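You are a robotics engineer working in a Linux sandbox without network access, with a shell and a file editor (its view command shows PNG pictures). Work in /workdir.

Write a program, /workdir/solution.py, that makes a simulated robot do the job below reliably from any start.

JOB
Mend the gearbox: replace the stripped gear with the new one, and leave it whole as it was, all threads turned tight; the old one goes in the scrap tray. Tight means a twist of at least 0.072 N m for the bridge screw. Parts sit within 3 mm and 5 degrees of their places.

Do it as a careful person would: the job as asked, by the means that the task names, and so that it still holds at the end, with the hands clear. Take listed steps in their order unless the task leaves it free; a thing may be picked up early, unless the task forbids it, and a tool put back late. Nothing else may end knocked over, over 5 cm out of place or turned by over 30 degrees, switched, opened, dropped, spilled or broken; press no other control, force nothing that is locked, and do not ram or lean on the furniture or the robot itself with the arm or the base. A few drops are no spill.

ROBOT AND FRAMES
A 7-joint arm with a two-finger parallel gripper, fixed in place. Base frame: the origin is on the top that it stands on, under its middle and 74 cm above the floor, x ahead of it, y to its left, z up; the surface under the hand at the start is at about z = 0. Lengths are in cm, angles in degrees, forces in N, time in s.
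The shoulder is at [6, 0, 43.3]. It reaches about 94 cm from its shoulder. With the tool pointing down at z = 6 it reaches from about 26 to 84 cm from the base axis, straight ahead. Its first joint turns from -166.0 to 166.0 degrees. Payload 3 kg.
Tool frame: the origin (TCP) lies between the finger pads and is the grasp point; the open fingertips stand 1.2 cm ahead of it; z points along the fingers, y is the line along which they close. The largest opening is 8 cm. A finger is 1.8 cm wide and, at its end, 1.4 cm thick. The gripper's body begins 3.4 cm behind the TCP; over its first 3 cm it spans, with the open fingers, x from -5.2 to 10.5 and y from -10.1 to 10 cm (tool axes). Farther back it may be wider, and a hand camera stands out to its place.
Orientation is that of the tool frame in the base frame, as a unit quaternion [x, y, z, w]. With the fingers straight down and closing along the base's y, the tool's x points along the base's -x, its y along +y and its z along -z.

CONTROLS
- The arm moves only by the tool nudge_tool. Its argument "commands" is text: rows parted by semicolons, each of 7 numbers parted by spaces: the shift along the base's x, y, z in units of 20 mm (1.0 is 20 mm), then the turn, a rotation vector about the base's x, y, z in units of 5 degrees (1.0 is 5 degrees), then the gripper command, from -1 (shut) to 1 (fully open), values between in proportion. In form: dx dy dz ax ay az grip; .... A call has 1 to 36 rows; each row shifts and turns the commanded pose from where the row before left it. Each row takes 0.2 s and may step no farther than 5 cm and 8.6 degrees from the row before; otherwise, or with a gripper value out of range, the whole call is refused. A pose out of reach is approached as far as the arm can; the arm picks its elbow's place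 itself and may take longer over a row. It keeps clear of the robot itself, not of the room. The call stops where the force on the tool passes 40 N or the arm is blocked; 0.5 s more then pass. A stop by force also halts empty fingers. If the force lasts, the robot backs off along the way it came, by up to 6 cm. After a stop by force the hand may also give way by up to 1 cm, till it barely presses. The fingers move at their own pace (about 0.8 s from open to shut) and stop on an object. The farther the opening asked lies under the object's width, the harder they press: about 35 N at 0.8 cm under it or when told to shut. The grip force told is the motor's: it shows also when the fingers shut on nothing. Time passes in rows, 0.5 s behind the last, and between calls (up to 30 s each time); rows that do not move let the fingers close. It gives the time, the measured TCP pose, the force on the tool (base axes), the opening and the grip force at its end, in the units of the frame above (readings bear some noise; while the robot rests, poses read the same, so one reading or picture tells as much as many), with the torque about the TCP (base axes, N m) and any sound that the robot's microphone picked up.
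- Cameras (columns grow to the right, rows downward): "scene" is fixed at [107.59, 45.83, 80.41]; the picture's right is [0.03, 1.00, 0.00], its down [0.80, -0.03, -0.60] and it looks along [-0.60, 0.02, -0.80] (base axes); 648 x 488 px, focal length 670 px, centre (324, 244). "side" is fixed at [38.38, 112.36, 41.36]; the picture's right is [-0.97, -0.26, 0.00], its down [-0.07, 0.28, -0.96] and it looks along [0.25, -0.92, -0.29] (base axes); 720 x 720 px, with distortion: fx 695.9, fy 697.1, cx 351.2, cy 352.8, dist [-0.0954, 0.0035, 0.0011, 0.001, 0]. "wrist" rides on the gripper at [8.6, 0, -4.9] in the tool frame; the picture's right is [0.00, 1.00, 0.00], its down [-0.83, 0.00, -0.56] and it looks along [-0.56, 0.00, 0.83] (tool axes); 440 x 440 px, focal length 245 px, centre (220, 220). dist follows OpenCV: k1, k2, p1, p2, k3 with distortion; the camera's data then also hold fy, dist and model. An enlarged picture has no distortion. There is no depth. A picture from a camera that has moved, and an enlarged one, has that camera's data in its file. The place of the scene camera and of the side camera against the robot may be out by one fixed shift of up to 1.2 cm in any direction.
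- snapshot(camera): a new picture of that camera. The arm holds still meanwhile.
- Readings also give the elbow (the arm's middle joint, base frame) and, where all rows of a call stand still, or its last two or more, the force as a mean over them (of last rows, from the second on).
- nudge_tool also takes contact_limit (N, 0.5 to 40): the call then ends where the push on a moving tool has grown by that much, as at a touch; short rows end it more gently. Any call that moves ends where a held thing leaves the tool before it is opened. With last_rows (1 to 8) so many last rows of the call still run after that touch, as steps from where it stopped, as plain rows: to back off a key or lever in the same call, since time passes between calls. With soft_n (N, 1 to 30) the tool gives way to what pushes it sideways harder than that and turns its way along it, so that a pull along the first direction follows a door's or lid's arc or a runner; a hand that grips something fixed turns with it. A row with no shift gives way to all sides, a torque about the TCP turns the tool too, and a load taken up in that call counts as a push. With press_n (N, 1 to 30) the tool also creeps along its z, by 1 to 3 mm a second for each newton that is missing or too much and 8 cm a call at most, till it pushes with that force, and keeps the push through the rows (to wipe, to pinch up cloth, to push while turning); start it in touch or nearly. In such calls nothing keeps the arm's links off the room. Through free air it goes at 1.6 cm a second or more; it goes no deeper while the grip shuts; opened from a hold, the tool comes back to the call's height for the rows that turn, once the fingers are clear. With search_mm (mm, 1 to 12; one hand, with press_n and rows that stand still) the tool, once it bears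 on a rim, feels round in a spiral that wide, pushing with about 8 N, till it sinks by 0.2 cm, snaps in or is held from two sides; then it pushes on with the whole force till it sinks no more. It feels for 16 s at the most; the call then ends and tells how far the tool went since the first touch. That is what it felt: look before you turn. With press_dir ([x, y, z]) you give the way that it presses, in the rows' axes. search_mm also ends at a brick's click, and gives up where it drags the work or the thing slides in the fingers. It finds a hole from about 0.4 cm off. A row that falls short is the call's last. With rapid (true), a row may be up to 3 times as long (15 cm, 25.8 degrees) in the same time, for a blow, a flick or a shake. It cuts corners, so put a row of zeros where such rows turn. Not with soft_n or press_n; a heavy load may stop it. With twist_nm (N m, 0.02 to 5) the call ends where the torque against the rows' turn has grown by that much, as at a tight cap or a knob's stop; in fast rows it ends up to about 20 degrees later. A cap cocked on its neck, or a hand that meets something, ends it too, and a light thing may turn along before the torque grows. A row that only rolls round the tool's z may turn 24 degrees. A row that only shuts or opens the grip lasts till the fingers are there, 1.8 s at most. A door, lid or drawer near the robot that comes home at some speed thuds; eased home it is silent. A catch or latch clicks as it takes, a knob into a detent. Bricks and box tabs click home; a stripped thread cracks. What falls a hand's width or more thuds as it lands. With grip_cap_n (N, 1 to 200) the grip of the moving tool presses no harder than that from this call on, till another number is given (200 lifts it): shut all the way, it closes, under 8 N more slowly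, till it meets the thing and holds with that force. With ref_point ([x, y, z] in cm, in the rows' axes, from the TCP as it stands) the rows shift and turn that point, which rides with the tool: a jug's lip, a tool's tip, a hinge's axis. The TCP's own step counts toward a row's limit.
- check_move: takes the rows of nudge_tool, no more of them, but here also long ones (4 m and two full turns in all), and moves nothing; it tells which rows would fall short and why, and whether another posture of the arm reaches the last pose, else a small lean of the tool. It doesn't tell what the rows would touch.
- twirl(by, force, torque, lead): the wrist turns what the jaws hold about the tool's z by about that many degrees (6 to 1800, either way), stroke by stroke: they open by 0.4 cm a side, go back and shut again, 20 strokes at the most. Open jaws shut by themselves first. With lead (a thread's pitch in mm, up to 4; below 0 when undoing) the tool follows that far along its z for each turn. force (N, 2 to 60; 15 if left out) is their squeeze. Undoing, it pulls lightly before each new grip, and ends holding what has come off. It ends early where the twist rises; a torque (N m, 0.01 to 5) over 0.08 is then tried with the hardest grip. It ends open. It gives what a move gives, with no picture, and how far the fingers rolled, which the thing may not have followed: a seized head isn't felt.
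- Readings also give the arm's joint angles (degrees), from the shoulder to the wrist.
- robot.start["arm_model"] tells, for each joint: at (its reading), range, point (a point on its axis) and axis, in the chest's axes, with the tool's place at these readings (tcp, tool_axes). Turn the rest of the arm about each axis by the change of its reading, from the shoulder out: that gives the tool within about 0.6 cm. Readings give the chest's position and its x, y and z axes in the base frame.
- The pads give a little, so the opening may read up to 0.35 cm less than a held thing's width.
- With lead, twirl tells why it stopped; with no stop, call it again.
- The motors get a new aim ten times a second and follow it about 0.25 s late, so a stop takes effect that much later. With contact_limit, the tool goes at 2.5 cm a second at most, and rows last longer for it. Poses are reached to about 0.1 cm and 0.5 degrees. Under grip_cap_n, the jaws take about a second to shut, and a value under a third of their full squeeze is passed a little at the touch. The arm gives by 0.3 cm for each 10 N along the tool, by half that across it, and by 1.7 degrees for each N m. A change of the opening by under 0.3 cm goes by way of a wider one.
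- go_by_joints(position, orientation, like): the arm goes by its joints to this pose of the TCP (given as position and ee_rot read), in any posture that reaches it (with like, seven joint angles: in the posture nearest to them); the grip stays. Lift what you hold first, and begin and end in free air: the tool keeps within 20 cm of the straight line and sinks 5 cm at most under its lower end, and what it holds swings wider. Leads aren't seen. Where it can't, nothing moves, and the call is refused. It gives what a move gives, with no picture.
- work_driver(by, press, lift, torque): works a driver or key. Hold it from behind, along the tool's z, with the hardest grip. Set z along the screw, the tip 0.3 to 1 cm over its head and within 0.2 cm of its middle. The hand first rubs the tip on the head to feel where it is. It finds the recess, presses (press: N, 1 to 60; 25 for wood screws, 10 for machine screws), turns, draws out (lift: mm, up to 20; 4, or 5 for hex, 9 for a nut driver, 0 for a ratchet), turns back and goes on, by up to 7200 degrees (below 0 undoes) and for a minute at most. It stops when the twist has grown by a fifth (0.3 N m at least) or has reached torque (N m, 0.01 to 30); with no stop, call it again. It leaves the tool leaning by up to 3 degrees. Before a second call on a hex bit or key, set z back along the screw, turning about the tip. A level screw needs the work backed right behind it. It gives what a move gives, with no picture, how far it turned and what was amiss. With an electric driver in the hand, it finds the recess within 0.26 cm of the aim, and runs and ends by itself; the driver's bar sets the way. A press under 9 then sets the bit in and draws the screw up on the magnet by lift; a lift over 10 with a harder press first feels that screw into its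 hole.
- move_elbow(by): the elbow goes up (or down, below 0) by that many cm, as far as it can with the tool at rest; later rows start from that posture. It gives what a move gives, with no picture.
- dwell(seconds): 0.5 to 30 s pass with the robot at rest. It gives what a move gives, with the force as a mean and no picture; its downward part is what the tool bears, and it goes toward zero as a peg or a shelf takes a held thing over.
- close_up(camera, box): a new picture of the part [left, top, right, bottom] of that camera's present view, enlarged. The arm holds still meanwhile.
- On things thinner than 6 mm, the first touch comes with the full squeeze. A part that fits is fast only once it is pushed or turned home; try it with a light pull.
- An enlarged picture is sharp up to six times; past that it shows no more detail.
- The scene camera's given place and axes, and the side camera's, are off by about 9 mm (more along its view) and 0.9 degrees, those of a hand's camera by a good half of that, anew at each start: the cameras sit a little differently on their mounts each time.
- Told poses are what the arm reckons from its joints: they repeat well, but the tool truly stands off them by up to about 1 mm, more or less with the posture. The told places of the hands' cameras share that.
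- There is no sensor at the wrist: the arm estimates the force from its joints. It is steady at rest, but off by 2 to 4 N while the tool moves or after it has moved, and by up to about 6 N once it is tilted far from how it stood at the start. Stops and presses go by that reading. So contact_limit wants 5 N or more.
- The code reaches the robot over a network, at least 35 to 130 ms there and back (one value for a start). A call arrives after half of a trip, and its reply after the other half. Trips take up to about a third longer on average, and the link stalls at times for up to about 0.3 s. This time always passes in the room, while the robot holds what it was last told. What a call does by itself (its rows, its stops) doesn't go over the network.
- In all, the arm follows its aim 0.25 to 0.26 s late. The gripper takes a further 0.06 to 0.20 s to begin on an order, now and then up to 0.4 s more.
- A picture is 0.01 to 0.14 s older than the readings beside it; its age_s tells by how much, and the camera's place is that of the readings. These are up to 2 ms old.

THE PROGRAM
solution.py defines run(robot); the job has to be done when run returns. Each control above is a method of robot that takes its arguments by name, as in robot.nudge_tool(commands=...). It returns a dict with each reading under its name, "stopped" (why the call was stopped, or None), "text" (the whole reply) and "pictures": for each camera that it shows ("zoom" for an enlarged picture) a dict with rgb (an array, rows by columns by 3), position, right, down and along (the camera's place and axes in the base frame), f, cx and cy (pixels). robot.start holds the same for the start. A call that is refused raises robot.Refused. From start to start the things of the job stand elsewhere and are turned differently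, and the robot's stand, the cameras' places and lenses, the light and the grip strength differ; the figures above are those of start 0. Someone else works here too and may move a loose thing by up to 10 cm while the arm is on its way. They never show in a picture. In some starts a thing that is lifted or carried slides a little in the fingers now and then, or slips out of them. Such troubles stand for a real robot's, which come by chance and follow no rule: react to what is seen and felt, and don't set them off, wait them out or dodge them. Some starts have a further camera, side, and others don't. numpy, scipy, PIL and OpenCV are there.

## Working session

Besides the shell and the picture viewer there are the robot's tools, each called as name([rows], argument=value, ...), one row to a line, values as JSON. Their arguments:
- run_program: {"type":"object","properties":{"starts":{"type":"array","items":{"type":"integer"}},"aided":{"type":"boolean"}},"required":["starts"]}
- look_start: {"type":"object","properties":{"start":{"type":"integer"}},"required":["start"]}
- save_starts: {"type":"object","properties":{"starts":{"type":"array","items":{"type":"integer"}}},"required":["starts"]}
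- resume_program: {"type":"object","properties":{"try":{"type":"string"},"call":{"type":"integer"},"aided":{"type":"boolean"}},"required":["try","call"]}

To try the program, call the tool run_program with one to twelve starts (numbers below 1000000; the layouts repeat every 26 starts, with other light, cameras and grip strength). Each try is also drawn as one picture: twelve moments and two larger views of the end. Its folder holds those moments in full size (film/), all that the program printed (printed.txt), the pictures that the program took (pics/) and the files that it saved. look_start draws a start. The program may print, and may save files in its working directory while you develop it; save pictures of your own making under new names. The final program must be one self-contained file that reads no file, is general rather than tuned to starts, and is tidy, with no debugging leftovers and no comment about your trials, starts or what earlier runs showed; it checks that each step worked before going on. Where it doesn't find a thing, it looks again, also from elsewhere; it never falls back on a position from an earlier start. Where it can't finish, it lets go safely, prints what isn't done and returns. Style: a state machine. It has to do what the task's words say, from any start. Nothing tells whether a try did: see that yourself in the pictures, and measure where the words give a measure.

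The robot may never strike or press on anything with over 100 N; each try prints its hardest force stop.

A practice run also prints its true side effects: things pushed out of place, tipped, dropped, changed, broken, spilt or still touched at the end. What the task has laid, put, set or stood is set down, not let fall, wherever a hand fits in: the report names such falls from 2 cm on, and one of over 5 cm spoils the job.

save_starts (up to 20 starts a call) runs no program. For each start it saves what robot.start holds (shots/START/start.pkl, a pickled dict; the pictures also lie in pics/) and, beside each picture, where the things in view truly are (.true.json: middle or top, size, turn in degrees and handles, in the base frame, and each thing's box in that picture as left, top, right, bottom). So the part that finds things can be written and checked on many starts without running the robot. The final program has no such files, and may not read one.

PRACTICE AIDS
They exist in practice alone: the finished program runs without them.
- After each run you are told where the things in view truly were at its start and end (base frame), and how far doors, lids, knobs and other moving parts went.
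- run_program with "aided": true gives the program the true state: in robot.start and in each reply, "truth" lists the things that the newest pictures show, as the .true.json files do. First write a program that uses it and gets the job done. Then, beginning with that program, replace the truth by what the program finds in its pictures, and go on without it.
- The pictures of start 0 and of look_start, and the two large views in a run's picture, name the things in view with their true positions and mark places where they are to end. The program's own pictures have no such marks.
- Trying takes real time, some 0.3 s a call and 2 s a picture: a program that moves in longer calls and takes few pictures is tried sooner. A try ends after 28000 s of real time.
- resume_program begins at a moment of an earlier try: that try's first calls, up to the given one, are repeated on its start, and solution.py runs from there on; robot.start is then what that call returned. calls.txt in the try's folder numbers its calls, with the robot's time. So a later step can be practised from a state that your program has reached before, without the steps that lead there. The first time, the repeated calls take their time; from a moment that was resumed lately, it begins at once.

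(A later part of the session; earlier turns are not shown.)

```bash
cd /workdir && sed -n 150,400p runs/076_start262/log.txt | cut -c1-250
```

```text
142 take_off/lay_flat/find/survey/overlook/swing t376 p[0.47, 10.34, 36.04] h43 e76 j10,-10 o7.97 F[-1, 0, 1]
143 remove_brass_gear/take_off/lay_flat/find/survey/overlook/look close_up
144 remove_brass_gear/take_off/lay_flat/find/sightings/look close_up
145 lay_flat/find/sightings/inspect/travel/swing t383 p[-14.61, 3.51, 26.01] h-152 e70 j0,20 o7.97 F[-1, 0, 1]
146 lay_flat/find/sightings/inspect/travel t384 p[-14.62, 3.44, 13.99] h-152 e65 j-0,35 o7.97 F[0, 2, 0]
147 remove_brass_gear/take_off/lay_flat/find/sightings/inspect/look close_up
== scrap_old_gear call 147 t 384.4 STATE {'g': ([50.21005532388872, 40.29104096962734, 0.0], [[-0.7074420600946896, -0.7067713432284742, 0.0], [0.7067713432284742, -0.7074420600946896, 0.0], [0.0, 0.0, 1.0]]), 'mount': [0.4013042456614845, -0.1894277
148 scrap_old_gear/find_tray/survey/overlook t388 p[-14.68, 3.47, 34.01] h-152 e72 j-1,13 o7.97 F[-1, 2, -1]
149 scrap_old_gear/find_tray/survey/overlook/swing t393 p[0.5, 10.37, 36.0] h42 e76 j11,-10 o7.97 F[0, 0, 0]
150 scrap_old_gear/find_tray/survey/overlook/look close_up
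151 scrap_old_gear/fetch/pick/travel/swing t395 p[0.03, 0.05, 26.0] h-45 e70 j-1,21 o7.97 F[-1, 0, 0]
152 scrap_old_gear/fetch/pick/travel t397 p[-0.05, -0.05, 10.76] h-45 e62 j-2,40 o3.14 F[0, 1, 0]
153 scrap_old_gear/fetch/pick/lower t400 p[-0.01, -0.06, 7.75] h-45 e60 j-2,44 o3.14 F[-1, 1, 2]
154 scrap_old_gear/fetch/pick/grasp t403 p[-0.01, -0.03, 7.75] h-45 e60 j-2,44 o1.54 F[-1, -1, 2] |stripped [0.0, 0.1, 5.8] y135 t0
155 scrap_old_gear/fetch/pick t406 p[-0.04, 0.02, 12.37] h-45 e63 j-3,38 o1.54 F[0, 0, -2] |stripped [0.0, 0.3, 10.4] y135 t0 in[-0.05, 0.26, 1.97]
156 scrap_old_gear/lay_in_tray/bring/travel t410 p[-25.98, 5.55, 13.93] h172 e62 j27,42 o1.5 F[-2, 3, 0] |stripped [-25.9, 5.4, 11.9] y-15 t0 in[-0.01, 0.21, 2.03]
157 scrap_old_gear/lay_in_tray/look close_up
158 scrap_old_gear/lay_in_tray/set_down/bring/travel t412 p[-26.05, 5.64, 5.86] h172 e57 j23,52 o1.5 F[-1, 2, 0] |stripped [-25.9, 5.5, 3.8] y-15 t0 in[-0.03, 0.22, 2.06]
159 set_down/bring/travel/settle t413 p[-25.95, 5.49, 5.95] h172 e57 j23,52 o1.5 F[0, 2, 0] |stripped [-25.9, 5.4, 3.9] y-15 t0 in[0.0, 0.14, 2.05]
160 scrap_old_gear/lay_in_tray/set_down/lower t415 p[-25.96, 5.39, 4.01] h172 e55 j21,55 o1.5 F[-1, 1, 4] |stripped [-25.9, 5.2, 2.0] y-15 t0 in[-0.02, 0.18, 2.01]
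161 scrap_old_gear/lay_in_tray/set_down/release t417 p[-25.91, 5.47, 4.01] h172 e55 j21,55 o2.72 F[-1, 1, 1] |stripped [-25.8, 5.3, 2.0] y-15 t0 in[-0.01, 0.2, 2.01]
162 scrap_old_gear/check_scrap/find_tray/survey/overlook t420 p[-25.93, 5.56, 33.96] h172 e70 j36,21 o8.0 F[0, 0, -1]
163 scrap_old_gear/check_scrap/find_tray/survey/overlook/swing t425 p[0.49, 10.38, 36.01] h42 e76 j9,-10 o8.0 F[-1, -1, 0]
164 scrap_old_gear/check_scrap/find_tray/survey/overlook/look close_up
== fit_new_gear call 164 t 425.3 STATE {'g': ([50.21005532388872, 40.29104096962734, 0.0], [[-0.7074420600946896, -0.7067713432284742, 0.0], [0.7067713432284742, -0.7074420600946896, 0.0], [0.0, 0.0, 1.0]]), 'mount': [0.4013042456614845, -0.189427773
165 fit_new_gear/fetch/lay_flat/find/survey/overlook/look close_up
166 fit_new_gear/fetch/lay_flat/find/sightings/look close_up
167 fit_new_gear/fetch/lay_flat/find/sightings/look close_up
168 lay_flat/find/sightings/inspect/travel/swing t431 p[-21.11, -6.11, 25.99] h25 e66 j-5,31 o8.0 F[-3, 1, 0]
169 lay_flat/find/sightings/inspect/travel t433 p[-21.15, -6.04, 14.02] h25 e60 j-5,46 o8.0 F[-1, 1, 0]
170 fit_new_gear/fetch/lay_flat/find/sightings/inspect/look close_up
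171 fit_new_gear/fetch/pick_loose/pick/travel t437 p[-22.61, -11.23, 6.55] h25 e47 j-4,69 o3.1 F[-1, 1, 2]
172 fetch/pick_loose/pick/lower t440 p[-22.68, -11.22, 3.6] h25 e44 j-4,73 o3.1 F[0, 1, 1]
173 fit_new_gear/fetch/pick_loose/pick/grasp t442 p[-22.68, -11.22, 3.6] h25 e44 j-4,73 o1.47 F[-1, 1, 0] |new [-22.7, -11.2, 1.6] y-7 t0
174 fit_new_gear/fetch/pick_loose/pick t443 p[-22.69, -11.19, 4.18] h25 e45 j-4,72 o1.47 F[-1, 2, -2] |new [-22.7, -11.2, 2.2] y-7 t0 in[-0.0, 0.0, 1.98]
175 fit_new_gear/fit_gear/insert/bring/travel t448 p[0.03, 0.03, 12.92] h-41 e64 j7,37 o0.0 F[-1, 0, 0] STOP injected: left the tool |new [-5.6, -18.3, 1.7] y-59 t4 in[6.69, -17.75, 11.58] |screw0 [-3.2, -6.7, 0.9] y-179 t70
176 free_hand/release t450 p[0.03, 0.03, 12.92] h-41 e64 j7,37 o2.69 F[-1, 0, 0]
177 free_hand t451 p[0.03, 0.03, 12.92] h-41 e64 j7,37 o3.49 F[-1, 0, 0]
== fit_new_gear call 177 t 451.2 STATE {'g': ([50.21005532388872, 40.29104096962734, 0.0], [[-0.7074420600946896, -0.7067713432284742, 0.0], [0.7067713432284742, -0.7074420600946896, 0.0], [0.0, 0.0, 1.0]]), 'mount': [0.4013042456614845, -0.189427773
178 fetch/lay_flat/find/survey/overlook t453 p[0.04, 0.06, 33.96] h-41 e72 j9,14 o7.97 F[0, 1, -3]
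179 fetch/lay_flat/find/survey/overlook/swing t456 p[0.51, 10.42, 36.07] h42 e76 j8,-10 o7.97 F[0, -1, 1]
180 fit_new_gear/fetch/lay_flat/find/survey/overlook/look close_up
181 fit_new_gear/fetch/lay_flat/find/sightings/look close_up
182 fit_new_gear/fetch/lay_flat/find/sightings/look close_up
183 lay_flat/find/sightings/inspect/travel/swing t462 p[-5.43, -12.75, 25.94] h38 e64 j-7,36 o7.97 F[-2, -1, 2]
184 lay_flat/find/sightings/inspect/travel t463 p[-5.34, -12.84, 14.1] h39 e58 j-6,50 o7.97 F[-2, 1, 0]
185 sightings/inspect/travel/settle t464 p[-5.32, -12.84, 13.99] h39 e58 j-6,50 o7.97 F[-1, 1, 0]
186 fit_new_gear/fetch/lay_flat/find/sightings/inspect/look close_up
187 fit_new_gear/fetch/pick_loose/pick/travel t468 p[-5.41, -18.17, 6.67] h4 e46 j4,72 o3.14 F[-1, 1, 2]
188 fetch/pick_loose/pick/lower t471 p[-5.37, -18.13, 3.75] h4 e43 j3,76 o3.14 F[-1, 0, 1]
189 fit_new_gear/fetch/pick_loose/pick/grasp t474 p[-5.37, -18.16, 3.78] h4 e43 j3,76 o1.44 F[-1, 1, 1] |new [-5.7, -18.4, 1.8] y-62 t2
190 fit_new_gear/fetch/pick_loose/pick t474 p[-5.31, -18.16, 4.35] h4 e43 j3,75 o1.44 F[-1, 1, -3] |new [-5.5, -18.4, 2.3] y-62 t2 in[-0.09, 0.01, 2.07]
191 fit_new_gear/fit_gear/insert/bring/travel t477 p[0.26, 0.11, 13.09] h-10 e64 j14,37 o1.44 F[-1, 1, -1] |new [-0.1, -0.1, 11.1] y-76 t2 in[-0.02, 0.04, 2.02]
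192 fit_new_gear/fit_gear/insert/lower t481 p[0.33, 0.18, 9.36] h-10 e61 j14,42 o1.44 F[-3, 0, 2] STOP stopped in row 15: the force on the tool changed by as much as was ask |new [0.0, 0.0, 7.4] y-76 t1 in[-0.02, 0.05, 1.99]
193 fit_new_gear/fit_gear/release t483 p[0.21, 0.11, 9.37] h-9 e61 j14,42 o2.24 F[-2, 1, 1] |new [0.0, 0.0, 5.8] y-73 t0 in[-0.45, 0.03, 3.55]
194 fit_new_gear/fit_gear/lower t486 p[0.12, 0.05, 7.67] h-9 e60 j13,45 o2.24 F[-2, 2, 4]
== fit_brass_gear call 194 t 485.5 STATE {'g': ([50.21005532388872, 40.29104096962734, 0.0], [[-0.7074420600946896, -0.7067713432284742, 0.0], [0.7067713432284742, -0.7074420600946896, 0.0], [0.0, 0.0, 1.0]]), 'mount': [0.4013042456614845, -0.1894277
195 fetch/lay_flat/find/survey/overlook t488 p[0.14, 0.07, 33.96] h-10 e73 j16,12 o8.0 F[-2, 1, -2]
196 fetch/lay_flat/find/survey/overlook/swing t490 p[0.42, 10.4, 36.05] h42 e76 j11,-10 o8.0 F[-1, 1, 0]
197 fit_brass_gear/fetch/lay_flat/find/survey/overlook/look close_up
198 fit_brass_gear/fetch/lay_flat/find/sightings/look close_up
199 lay_flat/find/sightings/inspect/travel/swing t496 p[-14.67, 3.51, 26.0] h-152 e70 j1,20 o8.0 F[-2, 2, 2]
200 lay_flat/find/sightings/inspect/travel t498 p[-14.58, 3.47, 14.01] h-152 e65 j1,34 o8.0 F[-1, 2, 0]
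201 fit_brass_gear/fetch/lay_flat/find/sightings/inspect/look close_up
202 fit_brass_gear/fetch/pick_loose/pick/travel t503 p[-12.91, 8.92, 5.21] h-83 e61 j-11,43 o3.78 F[-3, 0, 1] |brass [-8.1, 14.4, 1.0] y97 t0
203 fetch/pick_loose/pick/lower t506 p[-12.94, 8.96, 2.21] h-83 e59 j-9,47 o3.78 F[-1, 1, 1]
204 fit_brass_gear/fetch/pick_loose/pick/grasp t508 p[-12.93, 8.97, 2.21] h-83 e59 j-9,47 o0.0 F[-1, 1, 0]
205 fetch/pick_loose/pick/grasp t510 p[-12.93, 8.97, 2.21] h-83 e59 j-9,47 o3.81 F[-1, 1, 0]
206 free_hand t513 p[-12.91, 9.06, 12.98] h-83 e66 j-15,31 o4.61 F[0, 2, -2]
== fit_brass_gear call 206 t 512.7 STATE {'g': ([50.21005532388872, 40.29104096962734, 0.0], [[-0.7074420600946896, -0.7067713432284742, 0.0], [0.7067713432284742, -0.7074420600946896, 0.0], [0.0, 0.0, 1.0]]), 'mount': [0.4013042456614845, -0.1894277
207 fetch/lay_flat/find/survey/overlook t515 p[-12.93, 8.99, 34.02] h-83 e74 j-23,4 o8.0 F[-3, 2, -1]
208 fetch/lay_flat/find/survey/overlook/swing t518 p[0.43, 10.42, 36.05] h42 e76 j8,-10 o8.0 F[-1, 0, 0]
209 fit_brass_gear/fetch/lay_flat/find/survey/overlook/look close_up
210 fit_brass_gear/fetch/lay_flat/find/sightings/look close_up
211 fit_brass_gear/fetch/lay_flat/find/sightings/look close_up
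212 lay_flat/find/sightings/inspect/travel/swing t526 p[-9.53, 8.93, 26.0] h-149 e73 j4,11 o8.0 F[-1, 2, 1]
213 lay_flat/find/sightings/inspect/travel t527 p[-9.56, 8.89, 13.98] h-149 e68 j3,28 o8.0 F[-2, 0, -1]
214 fit_brass_gear/fetch/lay_flat/find/sightings/inspect/look close_up
215 fit_brass_gear/fetch/pick_loose/pick/travel t535 p[-8.3, 14.46, 5.18] h7 e62 j-22,40 o3.81 F[-2, 0, 2]
216 pick_loose/pick/travel/settle t535 p[-8.23, 14.37, 5.17] h7 e62 j-22,40 o3.81 F[-2, -2, 2]
217 fetch/pick_loose/pick/lower t538 p[-8.22, 14.36, 2.22] h7 e60 j-18,45 o3.81 F[0, 2, 1]
218 fit_brass_gear/fetch/pick_loose/pick/grasp t541 p[-8.23, 14.37, 2.23] h7 e60 j-18,45 o2.18 F[-1, 1, 1] |brass [-8.2, 14.4, 1.0] y96 t0
219 fit_brass_gear/fetch/pick_loose/pick t542 p[-8.25, 14.37, 2.79] h7 e60 j-19,44 o2.18 F[-1, 1, -5] |brass [-8.3, 14.4, 1.6] y96 t0 in[0.01, -0.01, 1.19]
220 fit_brass_gear/fit_gear/insert/bring/travel t544 p[3.68, -0.01, 11.54] h-39 e62 j-19,41 o2.18 F[-1, -1, -1] |brass [3.7, -0.0, 10.0] y47 t0 in[-0.02, 0.01, 1.54]
221 fit_brass_gear/fit_gear/insert/lower t548 p[3.8, -0.02, 8.73] h-39 e60 j-18,45 o2.18 F[-2, 2, 1] STOP stopped in row 13: the force on the tool changed by as much as was ask |brass [3.8, -0.0, 7.2] y46 t2 in[-0.05, 0.02, 1.53]
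222 fit_brass_gear/fit_gear/release t550 p[3.68, 0.02, 8.7] h-39 e60 j-18,45 o2.85 F[-1, 2, 0]
223 fit_brass_gear/fit_gear/lower t551 p[3.68, -0.04, 8.28] h-39 e60 j-18,45 o2.85 F[-1, 2, 0] STOP stopped in row 4: the force on the tool changed by as much as was aske |new [0.0, 0.0, 5.8] y-73 t1
224 fit_brass_gear/fit_gear/grasp t553 p[3.73, -0.03, 8.41] h-39 e60 j-18,45 o2.18 F[-1, 3, 0] |brass [3.8, -0.0, 7.2] y47 t2
225 fit_brass_gear/fit_gear t554 p[3.76, -0.02, 8.74] h-34 e60 j-19,45 o2.18 F[-2, 1, -2] |new [0.0, 0.0, 5.8] y-73 t0 |brass [3.8, -0.0, 7.6] y51 t1 in[-0.08, 0.0, 1.14]
226 fit_brass_gear/fit_gear/lower t557 p[3.73, -0.05, 7.5] h-34 e59 j-18,47 o2.18 F[-3, 0, 5] |brass [3.8, -0.0, 6.3] y51 t1 in[-0.12, 0.03, 1.2]
227 fit_brass_gear/fit_gear/release t558 p[3.72, -0.03, 7.5] h-34 e59 j-18,47 o2.88 F[-2, 2, 2] |brass [3.8, -0.0, 6.3] y51 t0 in[-0.12, 0.01, 1.2]
228 fit_brass_gear/fit_gear/lower t560 p[3.68, -0.04, 7.35] h-34 e59 j-18,47 o2.88 F[-4, -1, 8]
== fit_bridge call 228 t 559.9 STATE {'g': ([50.21005532388872, 40.29104096962734, 0.0], [[-0.7074420600946896, -0.7067713432284742, 0.0], [0.7067713432284742, -0.7074420600946896, 0.0], [0.0, 0.0, 1.0]]), 'mount': [0.4013042456614845, -0.18942777319
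229 fetch/lay_flat/find/survey/overlook t562 p[3.68, 0.06, 34.01] h-34 e72 j-30,16 o7.97 F[-1, 1, -2]
230 fetch/lay_flat/find/survey/overlook/swing t565 p[0.44, 10.41, 35.98] h42 e76 j8,-10 o7.97 F[-2, 1, 0]
231 fit_bridge/fetch/lay_flat/find/survey/overlook/look close_up
232 lay_flat/find/sightings/inspect/travel/swing t570 p[4.36, -11.75, 25.99] h-134 e62 j-1,40 o7.97 F[-1, 2, 0]
233 lay_flat/find/sightings/inspect/travel t571 p[4.41, -11.75, 13.94] h-134 e56 j-1,52 o7.97 F[0, 0, 1]
234 fit_bridge/fetch/lay_flat/find/sightings/inspect/look close_up
235 fit_bridge/fetch/pick_loose/pick/travel t576 p[11.14, -6.17, 4.38] h-44 e53 j-14,58 o3.97 F[-1, 0, 0]
236 pick_loose/pick/travel/settle t576 p[11.21, -6.1, 4.35] h-44 e53 j-14,58 o3.97 F[-1, 1, 0]
237 fetch/pick_loose/pick/lower t578 p[11.2, -6.21, 2.77] h-44 e52 j-13,60 o3.97 F[-1, 1, 2] STOP stopped in row 9: the force on the tool changed by as much as was aske
238 fit_bridge/fetch/pick_loose/pick/grasp t581 p[11.3, -6.04, 2.82] h-44 e52 j-13,60 o0.0 F[-1, 1, 0] |screw1 [12.1, -4.0, 0.8] y57 t180
239 fetch/pick_loose/pick/grasp t583 p[11.3, -6.04, 2.82] h-44 e52 j-13,60 o4.0 F[-1, 2, 0]
240 free_hand t585 p[11.32, -6.03, 12.92] h-44 e59 j-17,47 o4.8 F[-1, 1, -2]
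== fit_bridge call 240 t 585.2 STATE {'g': ([50.21005532388872, 40.29104096962734, 0.0], [[-0.7074420600946896, -0.7067713432284742, 0.0], [0.7067713432284742, -0.7074420600946896, 0.0], [0.0, 0.0, 1.0]]), 'mount': [0.4013042456614845, -0.18942777319
241 fetch/lay_flat/find/survey/overlook t587 p[11.21, -6.07, 34.02] h-44 e68 j-22,27 o8.0 F[-2, 1, -1]
242 fetch/lay_flat/find/survey/overlook/swing t590 p[0.54, 10.39, 36.0] h42 e76 j8,-10 o8.0 F[-1, 1, -1]
243 fit_bridge/fetch/lay_flat/find/survey/overlook/look close_up
244 lay_flat/find/sightings/inspect/travel/swing t595 p[4.31, -11.67, 25.95] h-134 e62 j0,40 o8.0 F[-1, 2, 1]
245 lay_flat/find/sightings/inspect/travel t596 p[4.27, -11.7, 14.05] h-134 e56 j-0,52 o8.0 F[0, 1, 0]
246 fit_bridge/fetch/lay_flat/find/sightings/inspect/look close_up
247 fit_bridge/fetch/pick_loose/pick/travel t600 p[11.25, -6.21, 4.38] h137 e53 j12,58 o4.0 F[-1, 1, 2]
248 pick_loose/pick/travel/settle t601 p[11.26, -6.06, 4.37] h136 e53 j12,58 o4.0 F[0, 2, 1]
249 fetch/pick_loose/pick/lower t604 p[11.18, -6.24, 2.77] h136 e52 j12,60 o4.0 F[-2, 1, 2] STOP stopped in row 9: the force on the tool changed by as much as was aske |screw1 [12.1, -4.2, 0.8] y58 t180
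250 fit_bridge/fetch/pick_loose/pick/grasp t606 p[11.22, -5.99, 2.83] h136 e52 j12,60 o0.0 F[-1, 2, 0]
251 fetch/pick_loose/pick/grasp t608 p[11.22, -5.99, 2.83] h136 e52 j12,60 o4.0 F[-1, 2, -1]
252 free_hand t610 p[11.23, -5.94, 13.0] h136 e59 j14,46 o4.8 F[-1, 1, 0]
== fit_bridge call 252 t 610.5 STATE {'g': ([50.21005532388872, 40.29104096962734, 0.0], [[-0.7074420600946896, -0.7067713432284742, 0.0], [0.7067713432284742, -0.7074420600946896, 0.0], [0.0, 0.0, 1.0]]), 'mount': [0.4013042456614845, -0.18942777319
253 fetch/lay_flat/find/survey/overlook t612 p[11.27, -6.0, 33.98] h136 e68 j17,26 o8.0 F[-1, 1, -1]
254 fetch/lay_flat/find/survey/overlook/swing t619 p[0.46, 10.35, 35.99] h42 e76 j8,-10 o8.0 F[-1, 0, 0]
255 fit_bridge/fetch/lay_flat/find/survey/overlook/look close_up
256 lay_flat/find/sightings/inspect/travel/swing t624 p[4.36, -11.85, 26.02] h-134 e62 j-0,40 o8.0 F[0, 0, 1]
257 lay_flat/find/sightings/inspect/travel t626 p[4.39, -11.78, 14.03] h-134 e56 j-1,52 o8.0 F[-1, 2, 0]
258 fit_bridge/fetch/lay_flat/find/sightings/inspect/look close_up
259 fit_bridge/fetch/pick_loose/pick/travel t630 p[11.32, -6.16, 4.38] h-44 e53 j-14,58 o4.0 F[0, 2, 0]
260 pick_loose/pick/travel/settle t630 p[11.27, -6.06, 4.39] h-44 e53 j-15,58 o4.0 F[-1, 3, 0]
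261 fetch/pick_loose/pick/lower t633 p[11.23, -6.17, 2.77] h-44 e52 j-14,61 o4.0 F[-2, 0, 2] STOP stopped in row 9: the force on the tool changed by as much as was aske
262 fit_bridge/fetch/pick_loose/pick/grasp t635 p[11.24, -6.04, 2.82] h-44 e52 j-14,60 o0.0 F[-1, 1, 0] |screw1 [12.2, -4.2, 0.8] y58 t180
263 fetch/pick_loose/pick/grasp t637 p[11.24, -6.04, 2.82] h-44 e52 j-14,60 o4.0 F[-1, 1, 0]
264 free_hand t640 p[11.23, -6.05, 12.97] h-44 e59 j-17,47 o4.8 F[-2, 1, -1]
== fit_bridge call 264 t 639.6 STATE {'g': ([50.21005532388872, 40.29104096962734, 0.0], [[-0.7074420600946896, -0.7067713432284742, 0.0], [0.7067713432284742, -0.7074420600946896, 0.0], [0.0, 0.0, 1.0]]), 'mount': [0.4013042456614845, -0.18942777319
265 fetch/lay_flat/find/survey/overlook t642 p[11.27, -6.03, 33.97] h-44 e68 j-23,27 o8.0 F[-2, 0, 0]
266 fetch/lay_flat/find/survey/overlook/swing t645 p[0.46, 10.39, 35.97] h42 e76 j7,-10 o8.0 F[0, 2, 1]
267 fit_bridge/fetch/lay_flat/find/survey/overlook/look close_up
268 lay_flat/find/sightings/inspect/travel/swing t649 p[4.34, -11.86, 26.0] h-134 e62 j-0,40 o8.0 F[-1, 1, 0]
269 lay_flat/find/sightings/inspect/travel t651 p[4.38, -11.8, 13.98] h-134 e56 j-1,52 o8.0 F[-1, 2, -1]
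270 fit_bridge/fetch/lay_flat/find/sightings/inspect/look close_up
271 fit_bridge/fetch/pick_loose/pick/travel t655 p[11.21, -6.16, 4.39] h-44 e53 j-14,58 o4.0 F[-1, 1, 0]
272 fetch/pick_loose/pick/lower t658 p[11.21, -6.21, 2.74] h-44 e52 j-14,61 o4.0 F[-3, 1, 2] STOP stopped in row 9: the force on the tool changed by as much as was aske
273 fit_bridge/fetch/pick_loose/pick/grasp t660 p[11.28, -6.06, 2.8] h-44 e52 j-14,60 o0.0 F[-1, 1, 0]
274 fetch/pick_loose/pick/grasp t662 p[11.28, -6.06, 2.8] h-44 e52 j-14,60 o4.0 F[0, 1, 1]
275 free_hand t664 p[11.23, -6.03, 12.96] h-44 e59 j-17,47 o4.8 F[-2, 0, -1]
== fit_bridge call 275 t 664.5 STATE {'g': ([50.21005532388872, 40.29104096962734, 0.0], [[-0.7074420600946896, -0.7067713432284742, 0.0], [0.7067713432284742, -0.7074420600946896, 0.0], [0.0, 0.0, 1.0]]), 'mount': [0.4013042456614845, -0.18942777319
276 fetch/lay_flat/find/survey/overlook t666 p[11.27, -6.05, 33.99] h-44 e68 j-23,27 o8.0 F[-2, 0, -1]
277 fetch/lay_flat/find/survey/overlook/swing t670 p[0.5, 10.44, 36.01] h42 e76 j8,-10 o8.0 F[-1, 1, 1]
278 fit_bridge/fetch/lay_flat/find/survey/overlook/look close_up
279 lay_flat/find/sightings/inspect/travel/swing t674 p[4.37, -11.79, 26.0] h-134 e62 j0,40 o8.0 F[-1, -1, 0]
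280 lay_flat/find/sightings/inspect/travel t676 p[4.26, -11.81, 14.02] h-134 e56 j-0,52 o8.0 F[-2, 1, 0]
281 fit_bridge/fetch/lay_flat/find/sightings/inspect/look close_up
282 fit_bridge/fetch/pick_loose/pick/travel t680 p[11.13, -6.16, 4.39] h-44 e53 j-14,58 o4.0 F[-1, 0, 0]
283 pick_loose/pick/travel/settle t681 p[11.2, -6.06, 4.38] h-44 e53 j-14,58 o4.0 F[-1, 1, 0]
284 fetch/pick_loose/pick/lower t684 p[11.18, -6.17, 1.61] h-44 e51 j-14,62 o4.03 F[-3, -1, 7] |screw1 [12.2, -4.4, 0.8] y58 t180
285 fit_bridge/fetch/pick_loose/pick/grasp t686 p[11.16, -6.11, 1.75] h-44 e51 j-14,62 o2.34 F[-1, 2, 0] |screw0 [-3.2, -6.6, 0.9] y-179 t70 |screw1 [12.3, -4.2, 0.8] y60 t180
286 fit_bridge/fetch/pick_loose/pick t687 p[11.17, -6.07, 2.37] h-44 e52 j-14,61 o2.34 F[-2, 2, -2] |bridge [4.3, -6.2, 0.6] y136 t2 in[6.92, -0.03, 1.75] |screw0 [-3.2, -6.6, 0.9] y179 t68
287 fit_bridge/fetch/pick_loose/pick/see_bridge_in_hand/look close_up
288 fit_bridge/insert/bring/travel t689 p[7.73, -1.32, 11.74] h-45 e61 j-17,42 o0.0 F[-1, 1, 0] STOP stopped in row 9: the held thing left the tool; the commanded pose is  |bridge [5.7, -8.4, 0.3] y143 t180 in[1.71, -7.07, 11.51] |screw0 [-4.3, -6.3,
289 free_hand/release t692 p[7.85, -1.36, 11.72] h-45 e61 j-17,42 o3.58 F[-1, 1, 0]
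290 free_hand t693 p[7.84, -1.28, 12.99] h-45 e62 j-17,40 o4.42 F[0, 1, -2]
== fit_bridge call 290 t 693.0 STATE {'g': ([50.21005532388872, 40.29104096962734, 0.0], [[-0.7074420600946896, -0.7067713432284742, 0.0], [0.7067713432284742, -0.7074420600946896, 0.0], [0.0, 0.0, 1.0]]), 'mount': [0.4013042456614845, -0.18942777319
291 fetch/lay_flat/find/survey/overlook t695 p[7.83, -1.26, 33.97] h-45 e71 j-24,18 o8.0 F[-2, 2, -1]
292 fetch/lay_flat/find/survey/overlook/swing t698 p[0.5, 10.38, 36.03] h43 e76 j8,-10 o8.0 F[-1, 1, 1]
293 fit_bridge/fetch/lay_flat/find/survey/overlook/look close_up
294 lay_flat/find/sightings/inspect/travel/swing t700 p[5.46, -2.89, 26.0] h48 e70 j-11,22 o8.0 F[-2, 0, 0]
295 lay_flat/find/sightings/inspect/travel t701 p[5.51, -2.92, 14.0] h47 e63 j-5,38 o8.0 F[-3, 0, 1]
296 fit_bridge/fetch/lay_flat/find/sightings/inspect/look close_up
297 fit_bridge/fetch/pick_loose/pick/travel t705 p[12.72, -7.42, 4.39] h-37 e52 j8,59 o4.0 F[-2, 1, 0]
298 pick_loose/pick/travel/settle t706 p[12.65, -7.44, 4.33] h-36 e52 j8,59 o4.0 F[-1, 1, 0]
299 fetch/pick_loose/pick/lower t708 p[12.59, -7.47, 2.76] h-36 e51 j7,61 o4.0 F[-1, 1, 3] STOP stopped in row 10: the force on the tool changed by as much as was ask
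300 fit_bridge/fetch/pick_loose/pick/grasp t711 p[12.66, -7.28, 2.78] h-36 e51 j8,61 o0.0 F[-1, 1, 0] |screw1 [12.7, -5.4, 0.3] y-74 t77
301 fetch/pick_loose/pick/grasp t713 p[12.66, -7.28, 2.78] h-36 e51 j8,61 o4.0 F[-2, 2, 0]
302 free_hand t715 p[12.66, -7.3, 12.94] h-37 e59 j9,48 o4.8 F[-1, 1, -1]
```

```bash
cd /workdir && cat src/a_head.py src/b_arm.py
```

```text
"""Replace the stripped gear of a gearbox with the new one and close the gearbox again.

Lengths are in cm, angles in degrees, forces in N.  The gearbox's own frame has its origin on
the table under the middle shaft and its x along the bridge, toward the brass gear.
"""
from collections import Counter

import cv2
import numpy as np
from scipy import ndimage
from scipy.optimize import least_squares
from scipy.spatial import ConvexHull
from scipy.spatial.transform import Rotation

UP = np.array([0.0, 0.0, 1.0])
SHOULDER = np.array([6.0, 0.0, 0.0])
FINGERTIP = 1.23        # how far the fingertips stand ahead of the TCP
FINGER_WIDTH = 1.8


def unit(angle):
    """The level direction with this heading."""
    return np.array([np.cos(np.radians(angle)), np.sin(np.radians(angle)), 0.0])


def bearing(vector):
    return float(np.degrees(np.arctan2(vector[1], vector[0])))


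def wrap(angle, period=360.0):
    return (angle + period / 2) % period - period / 2


def turn(vector):
    """The rotation matrix of a rotation vector in degrees."""
    return Rotation.from_rotvec(np.radians(vector)).as_matrix()


def at_height(point, z):
    return np.array([point[0], point[1], z], float)


def tool_axes(heading, lean=(0.0, 0.0, 0.0)):
    """The tool pointing down with its camera toward heading, its fingers leaning along lean."""
    x = unit(heading)
    return turn(np.cross(lean, UP)) @ np.column_stack([x, np.cross(-UP, x), -UP])


def attitude(axes):
    """The heading and the lean that give these tool axes."""
    fingers = axes[:, 2]
    lean = unit(bearing(fingers)) * np.degrees(np.arccos(min(1.0, -fingers[2])))
    return bearing((turn(np.cross(lean, UP)).T @ axes)[:, 0]), lean


def reach(point):
    return float(np.hypot(*(point - SHOULDER)[:2]))


def can_reach(points, heading, slant=0.0):
    """Whether the arm gets at points near the table with the tool so turned, the fingers leaning
    toward the camera by slant."""
    x, y, _ = np.moveaxis(points - SHOULDER, -1, 0)
    roll = heading - np.degrees(np.arctan2(y, x))
    wrist = np.hypot(x, y) - 0.35 * slant * np.cos(np.radians(roll))
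    return (np.abs(wrap(roll - 226.0)) < 140.0) & (np.abs(wrist - 57.0) < 16.0) & (np.hypot(x, y) < 75.0)


def lean_to_reach(point):
    """How far the fingers have to lean outward to get at a point near the table."""
    return float(np.interp(reach(point), (75.0, 83.0, 85.5), (0.0, 20.0, 35.0)))


class Arm:
    """Turns goals into rows and keeps track of the commanded pose.

    Headings are not wrapped: the wrist's roll covers ROLL_RANGE, counted from the arm's bearing.
    """

    ROLL_RANGE = (70.0, 382.0)

    def __init__(self, robot):
        self.robot = robot
        self.aim, self.heading, self.lean = np.zeros(3), 0.0, np.zeros(3)
        self.width = robot.start["opening"]
        self.read(robot.start)
        self.adopt()

    def read(self, reply):
        self.reply = reply
        self.position = np.array(reply["position"], float)
        self.axes = Rotation.from_quat(reply["ee_rot"]).as_matrix()
        self.opening = reply["opening"]
        self.force = np.array(reply.get("mean force", reply["wrist_force"]), float)
        return reply

    def adopt(self, share=1.0):
        """Take the measured pose, or a share of its difference, as the commanded one."""
        heading, lean = attitude(self.axes)
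        rough = bearing(self.position - SHOULDER) + 180.0 - self.reply["joint angles"][6]
        self.heading += share * (rough + wrap(heading - rough) - self.heading)
        self.aim = self.aim + share * (self.position - self.aim)
        self.lean = self.lean + share * (lean - self.lean)

    @property
    def pose(self):
        return Pose(self.position, self.axes)

    def headings(self, point, heading, period=360.0):
        """The equivalents of a heading that the wrist reaches at point, most central first."""
        low, high = np.add(self.ROLL_RANGE, bearing(point - SHOULDER))
        first = low + (heading - low) % period
        return sorted(np.arange(first, high, period), key=lambda h: abs(h - (low + high) / 2))

    def row(self, shift=(0, 0, 0), spin=(0, 0, 0)):
        numbers = [*np.divide(shift, 2.0), *np.divide(spin, 5.0), np.clip(self.width / 4 - 1, -1, 1)]
        return " ".join(f"{number:.5f}" for number in numbers)

    def plan(self, point=None, heading=None, lean=None, width=None, step=3.0, spin=8.0, hold=0):
        """The rows that lead to a pose, which becomes the commanded one."""
        point = self.aim if point is None else np.array(point, float)
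        heading = self.heading if heading is None else heading
        lean = self.lean if lean is None else np.array(lean, float)
        self.width = self.width if width is None else width
        angle = np.hypot(heading - self.heading, np.linalg.norm(lean - self.lean))
        count = int(max(1, np.ceil(np.linalg.norm(point - self.aim) / step), np.ceil(angle / spin)))
        rows, axes = [], tool_axes(self.heading, self.lean)
        for part in np.arange(1, count + 1) / count:
            goal = tool_axes(self.heading + part * (heading - self.heading),
                             self.lean + part * (lean - self.lean))
            rows.append(self.row((point - self.aim) / count,
                                 Rotation.from_matrix(goal @ axes.T).as_rotvec(degrees=True)))
            axes = goal
        self.aim, self.heading, self.lean = point.copy(), heading, lean
        return rows + [self.row()] * hold

    def call(self, control, **arguments):
        """Run a control; False if it was refused or cut short."""
        try:
            reply = self.read(control(**arguments))
        except self.robot.Refused:
            return False
        return not reply["stopped"] and "out of reach" not in reply["text"]

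    def send(self, rows, **options):
        for first in range(0, len(rows), 36):
            if not self.call(self.robot.nudge_tool, commands="; ".join(rows[first:first + 36]), **options):
                self.adopt()
                return False
        return True

    def move(self, point=None, heading=None, lean=None, width=None, step=3.0, spin=8.0, hold=0,
             **options):
        return self.send(self.plan(point, heading, lean, width, step, spin, hold), **options)

    def settle(self):
        """In free air, take out what the last move has left beyond its usual scatter."""
        point, heading, lean = self.aim, self.heading, self.lean
        for _ in range(3):
            off_axes = Rotation.from_matrix(self.axes @ tool_axes(heading, lean).T).magnitude()
            if np.linalg.norm(self.position - point) < 0.1 and np.degrees(off_axes) < 0.6:
                break
            self.adopt(0.6)
            if not self.move(point, heading, lean):
                return False
        return True

    def swing(self, point, heading, lean):
        """Go to a pose high in free air by the joints, ending with the elbow upright."""
        outward = bearing(point - SHOULDER)
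        upright = [outward, 0.0, 0.0, 140.0, 0.0, 10.0, outward + 180.0 - heading]
        arrived = self.call(self.robot.go_by_joints, position=point.tolist(), like=np.array(upright).tolist(),
                            orientation=Rotation.from_matrix(tool_axes(heading, lean)).as_quat().tolist())
        self.adopt()
        return arrived
```

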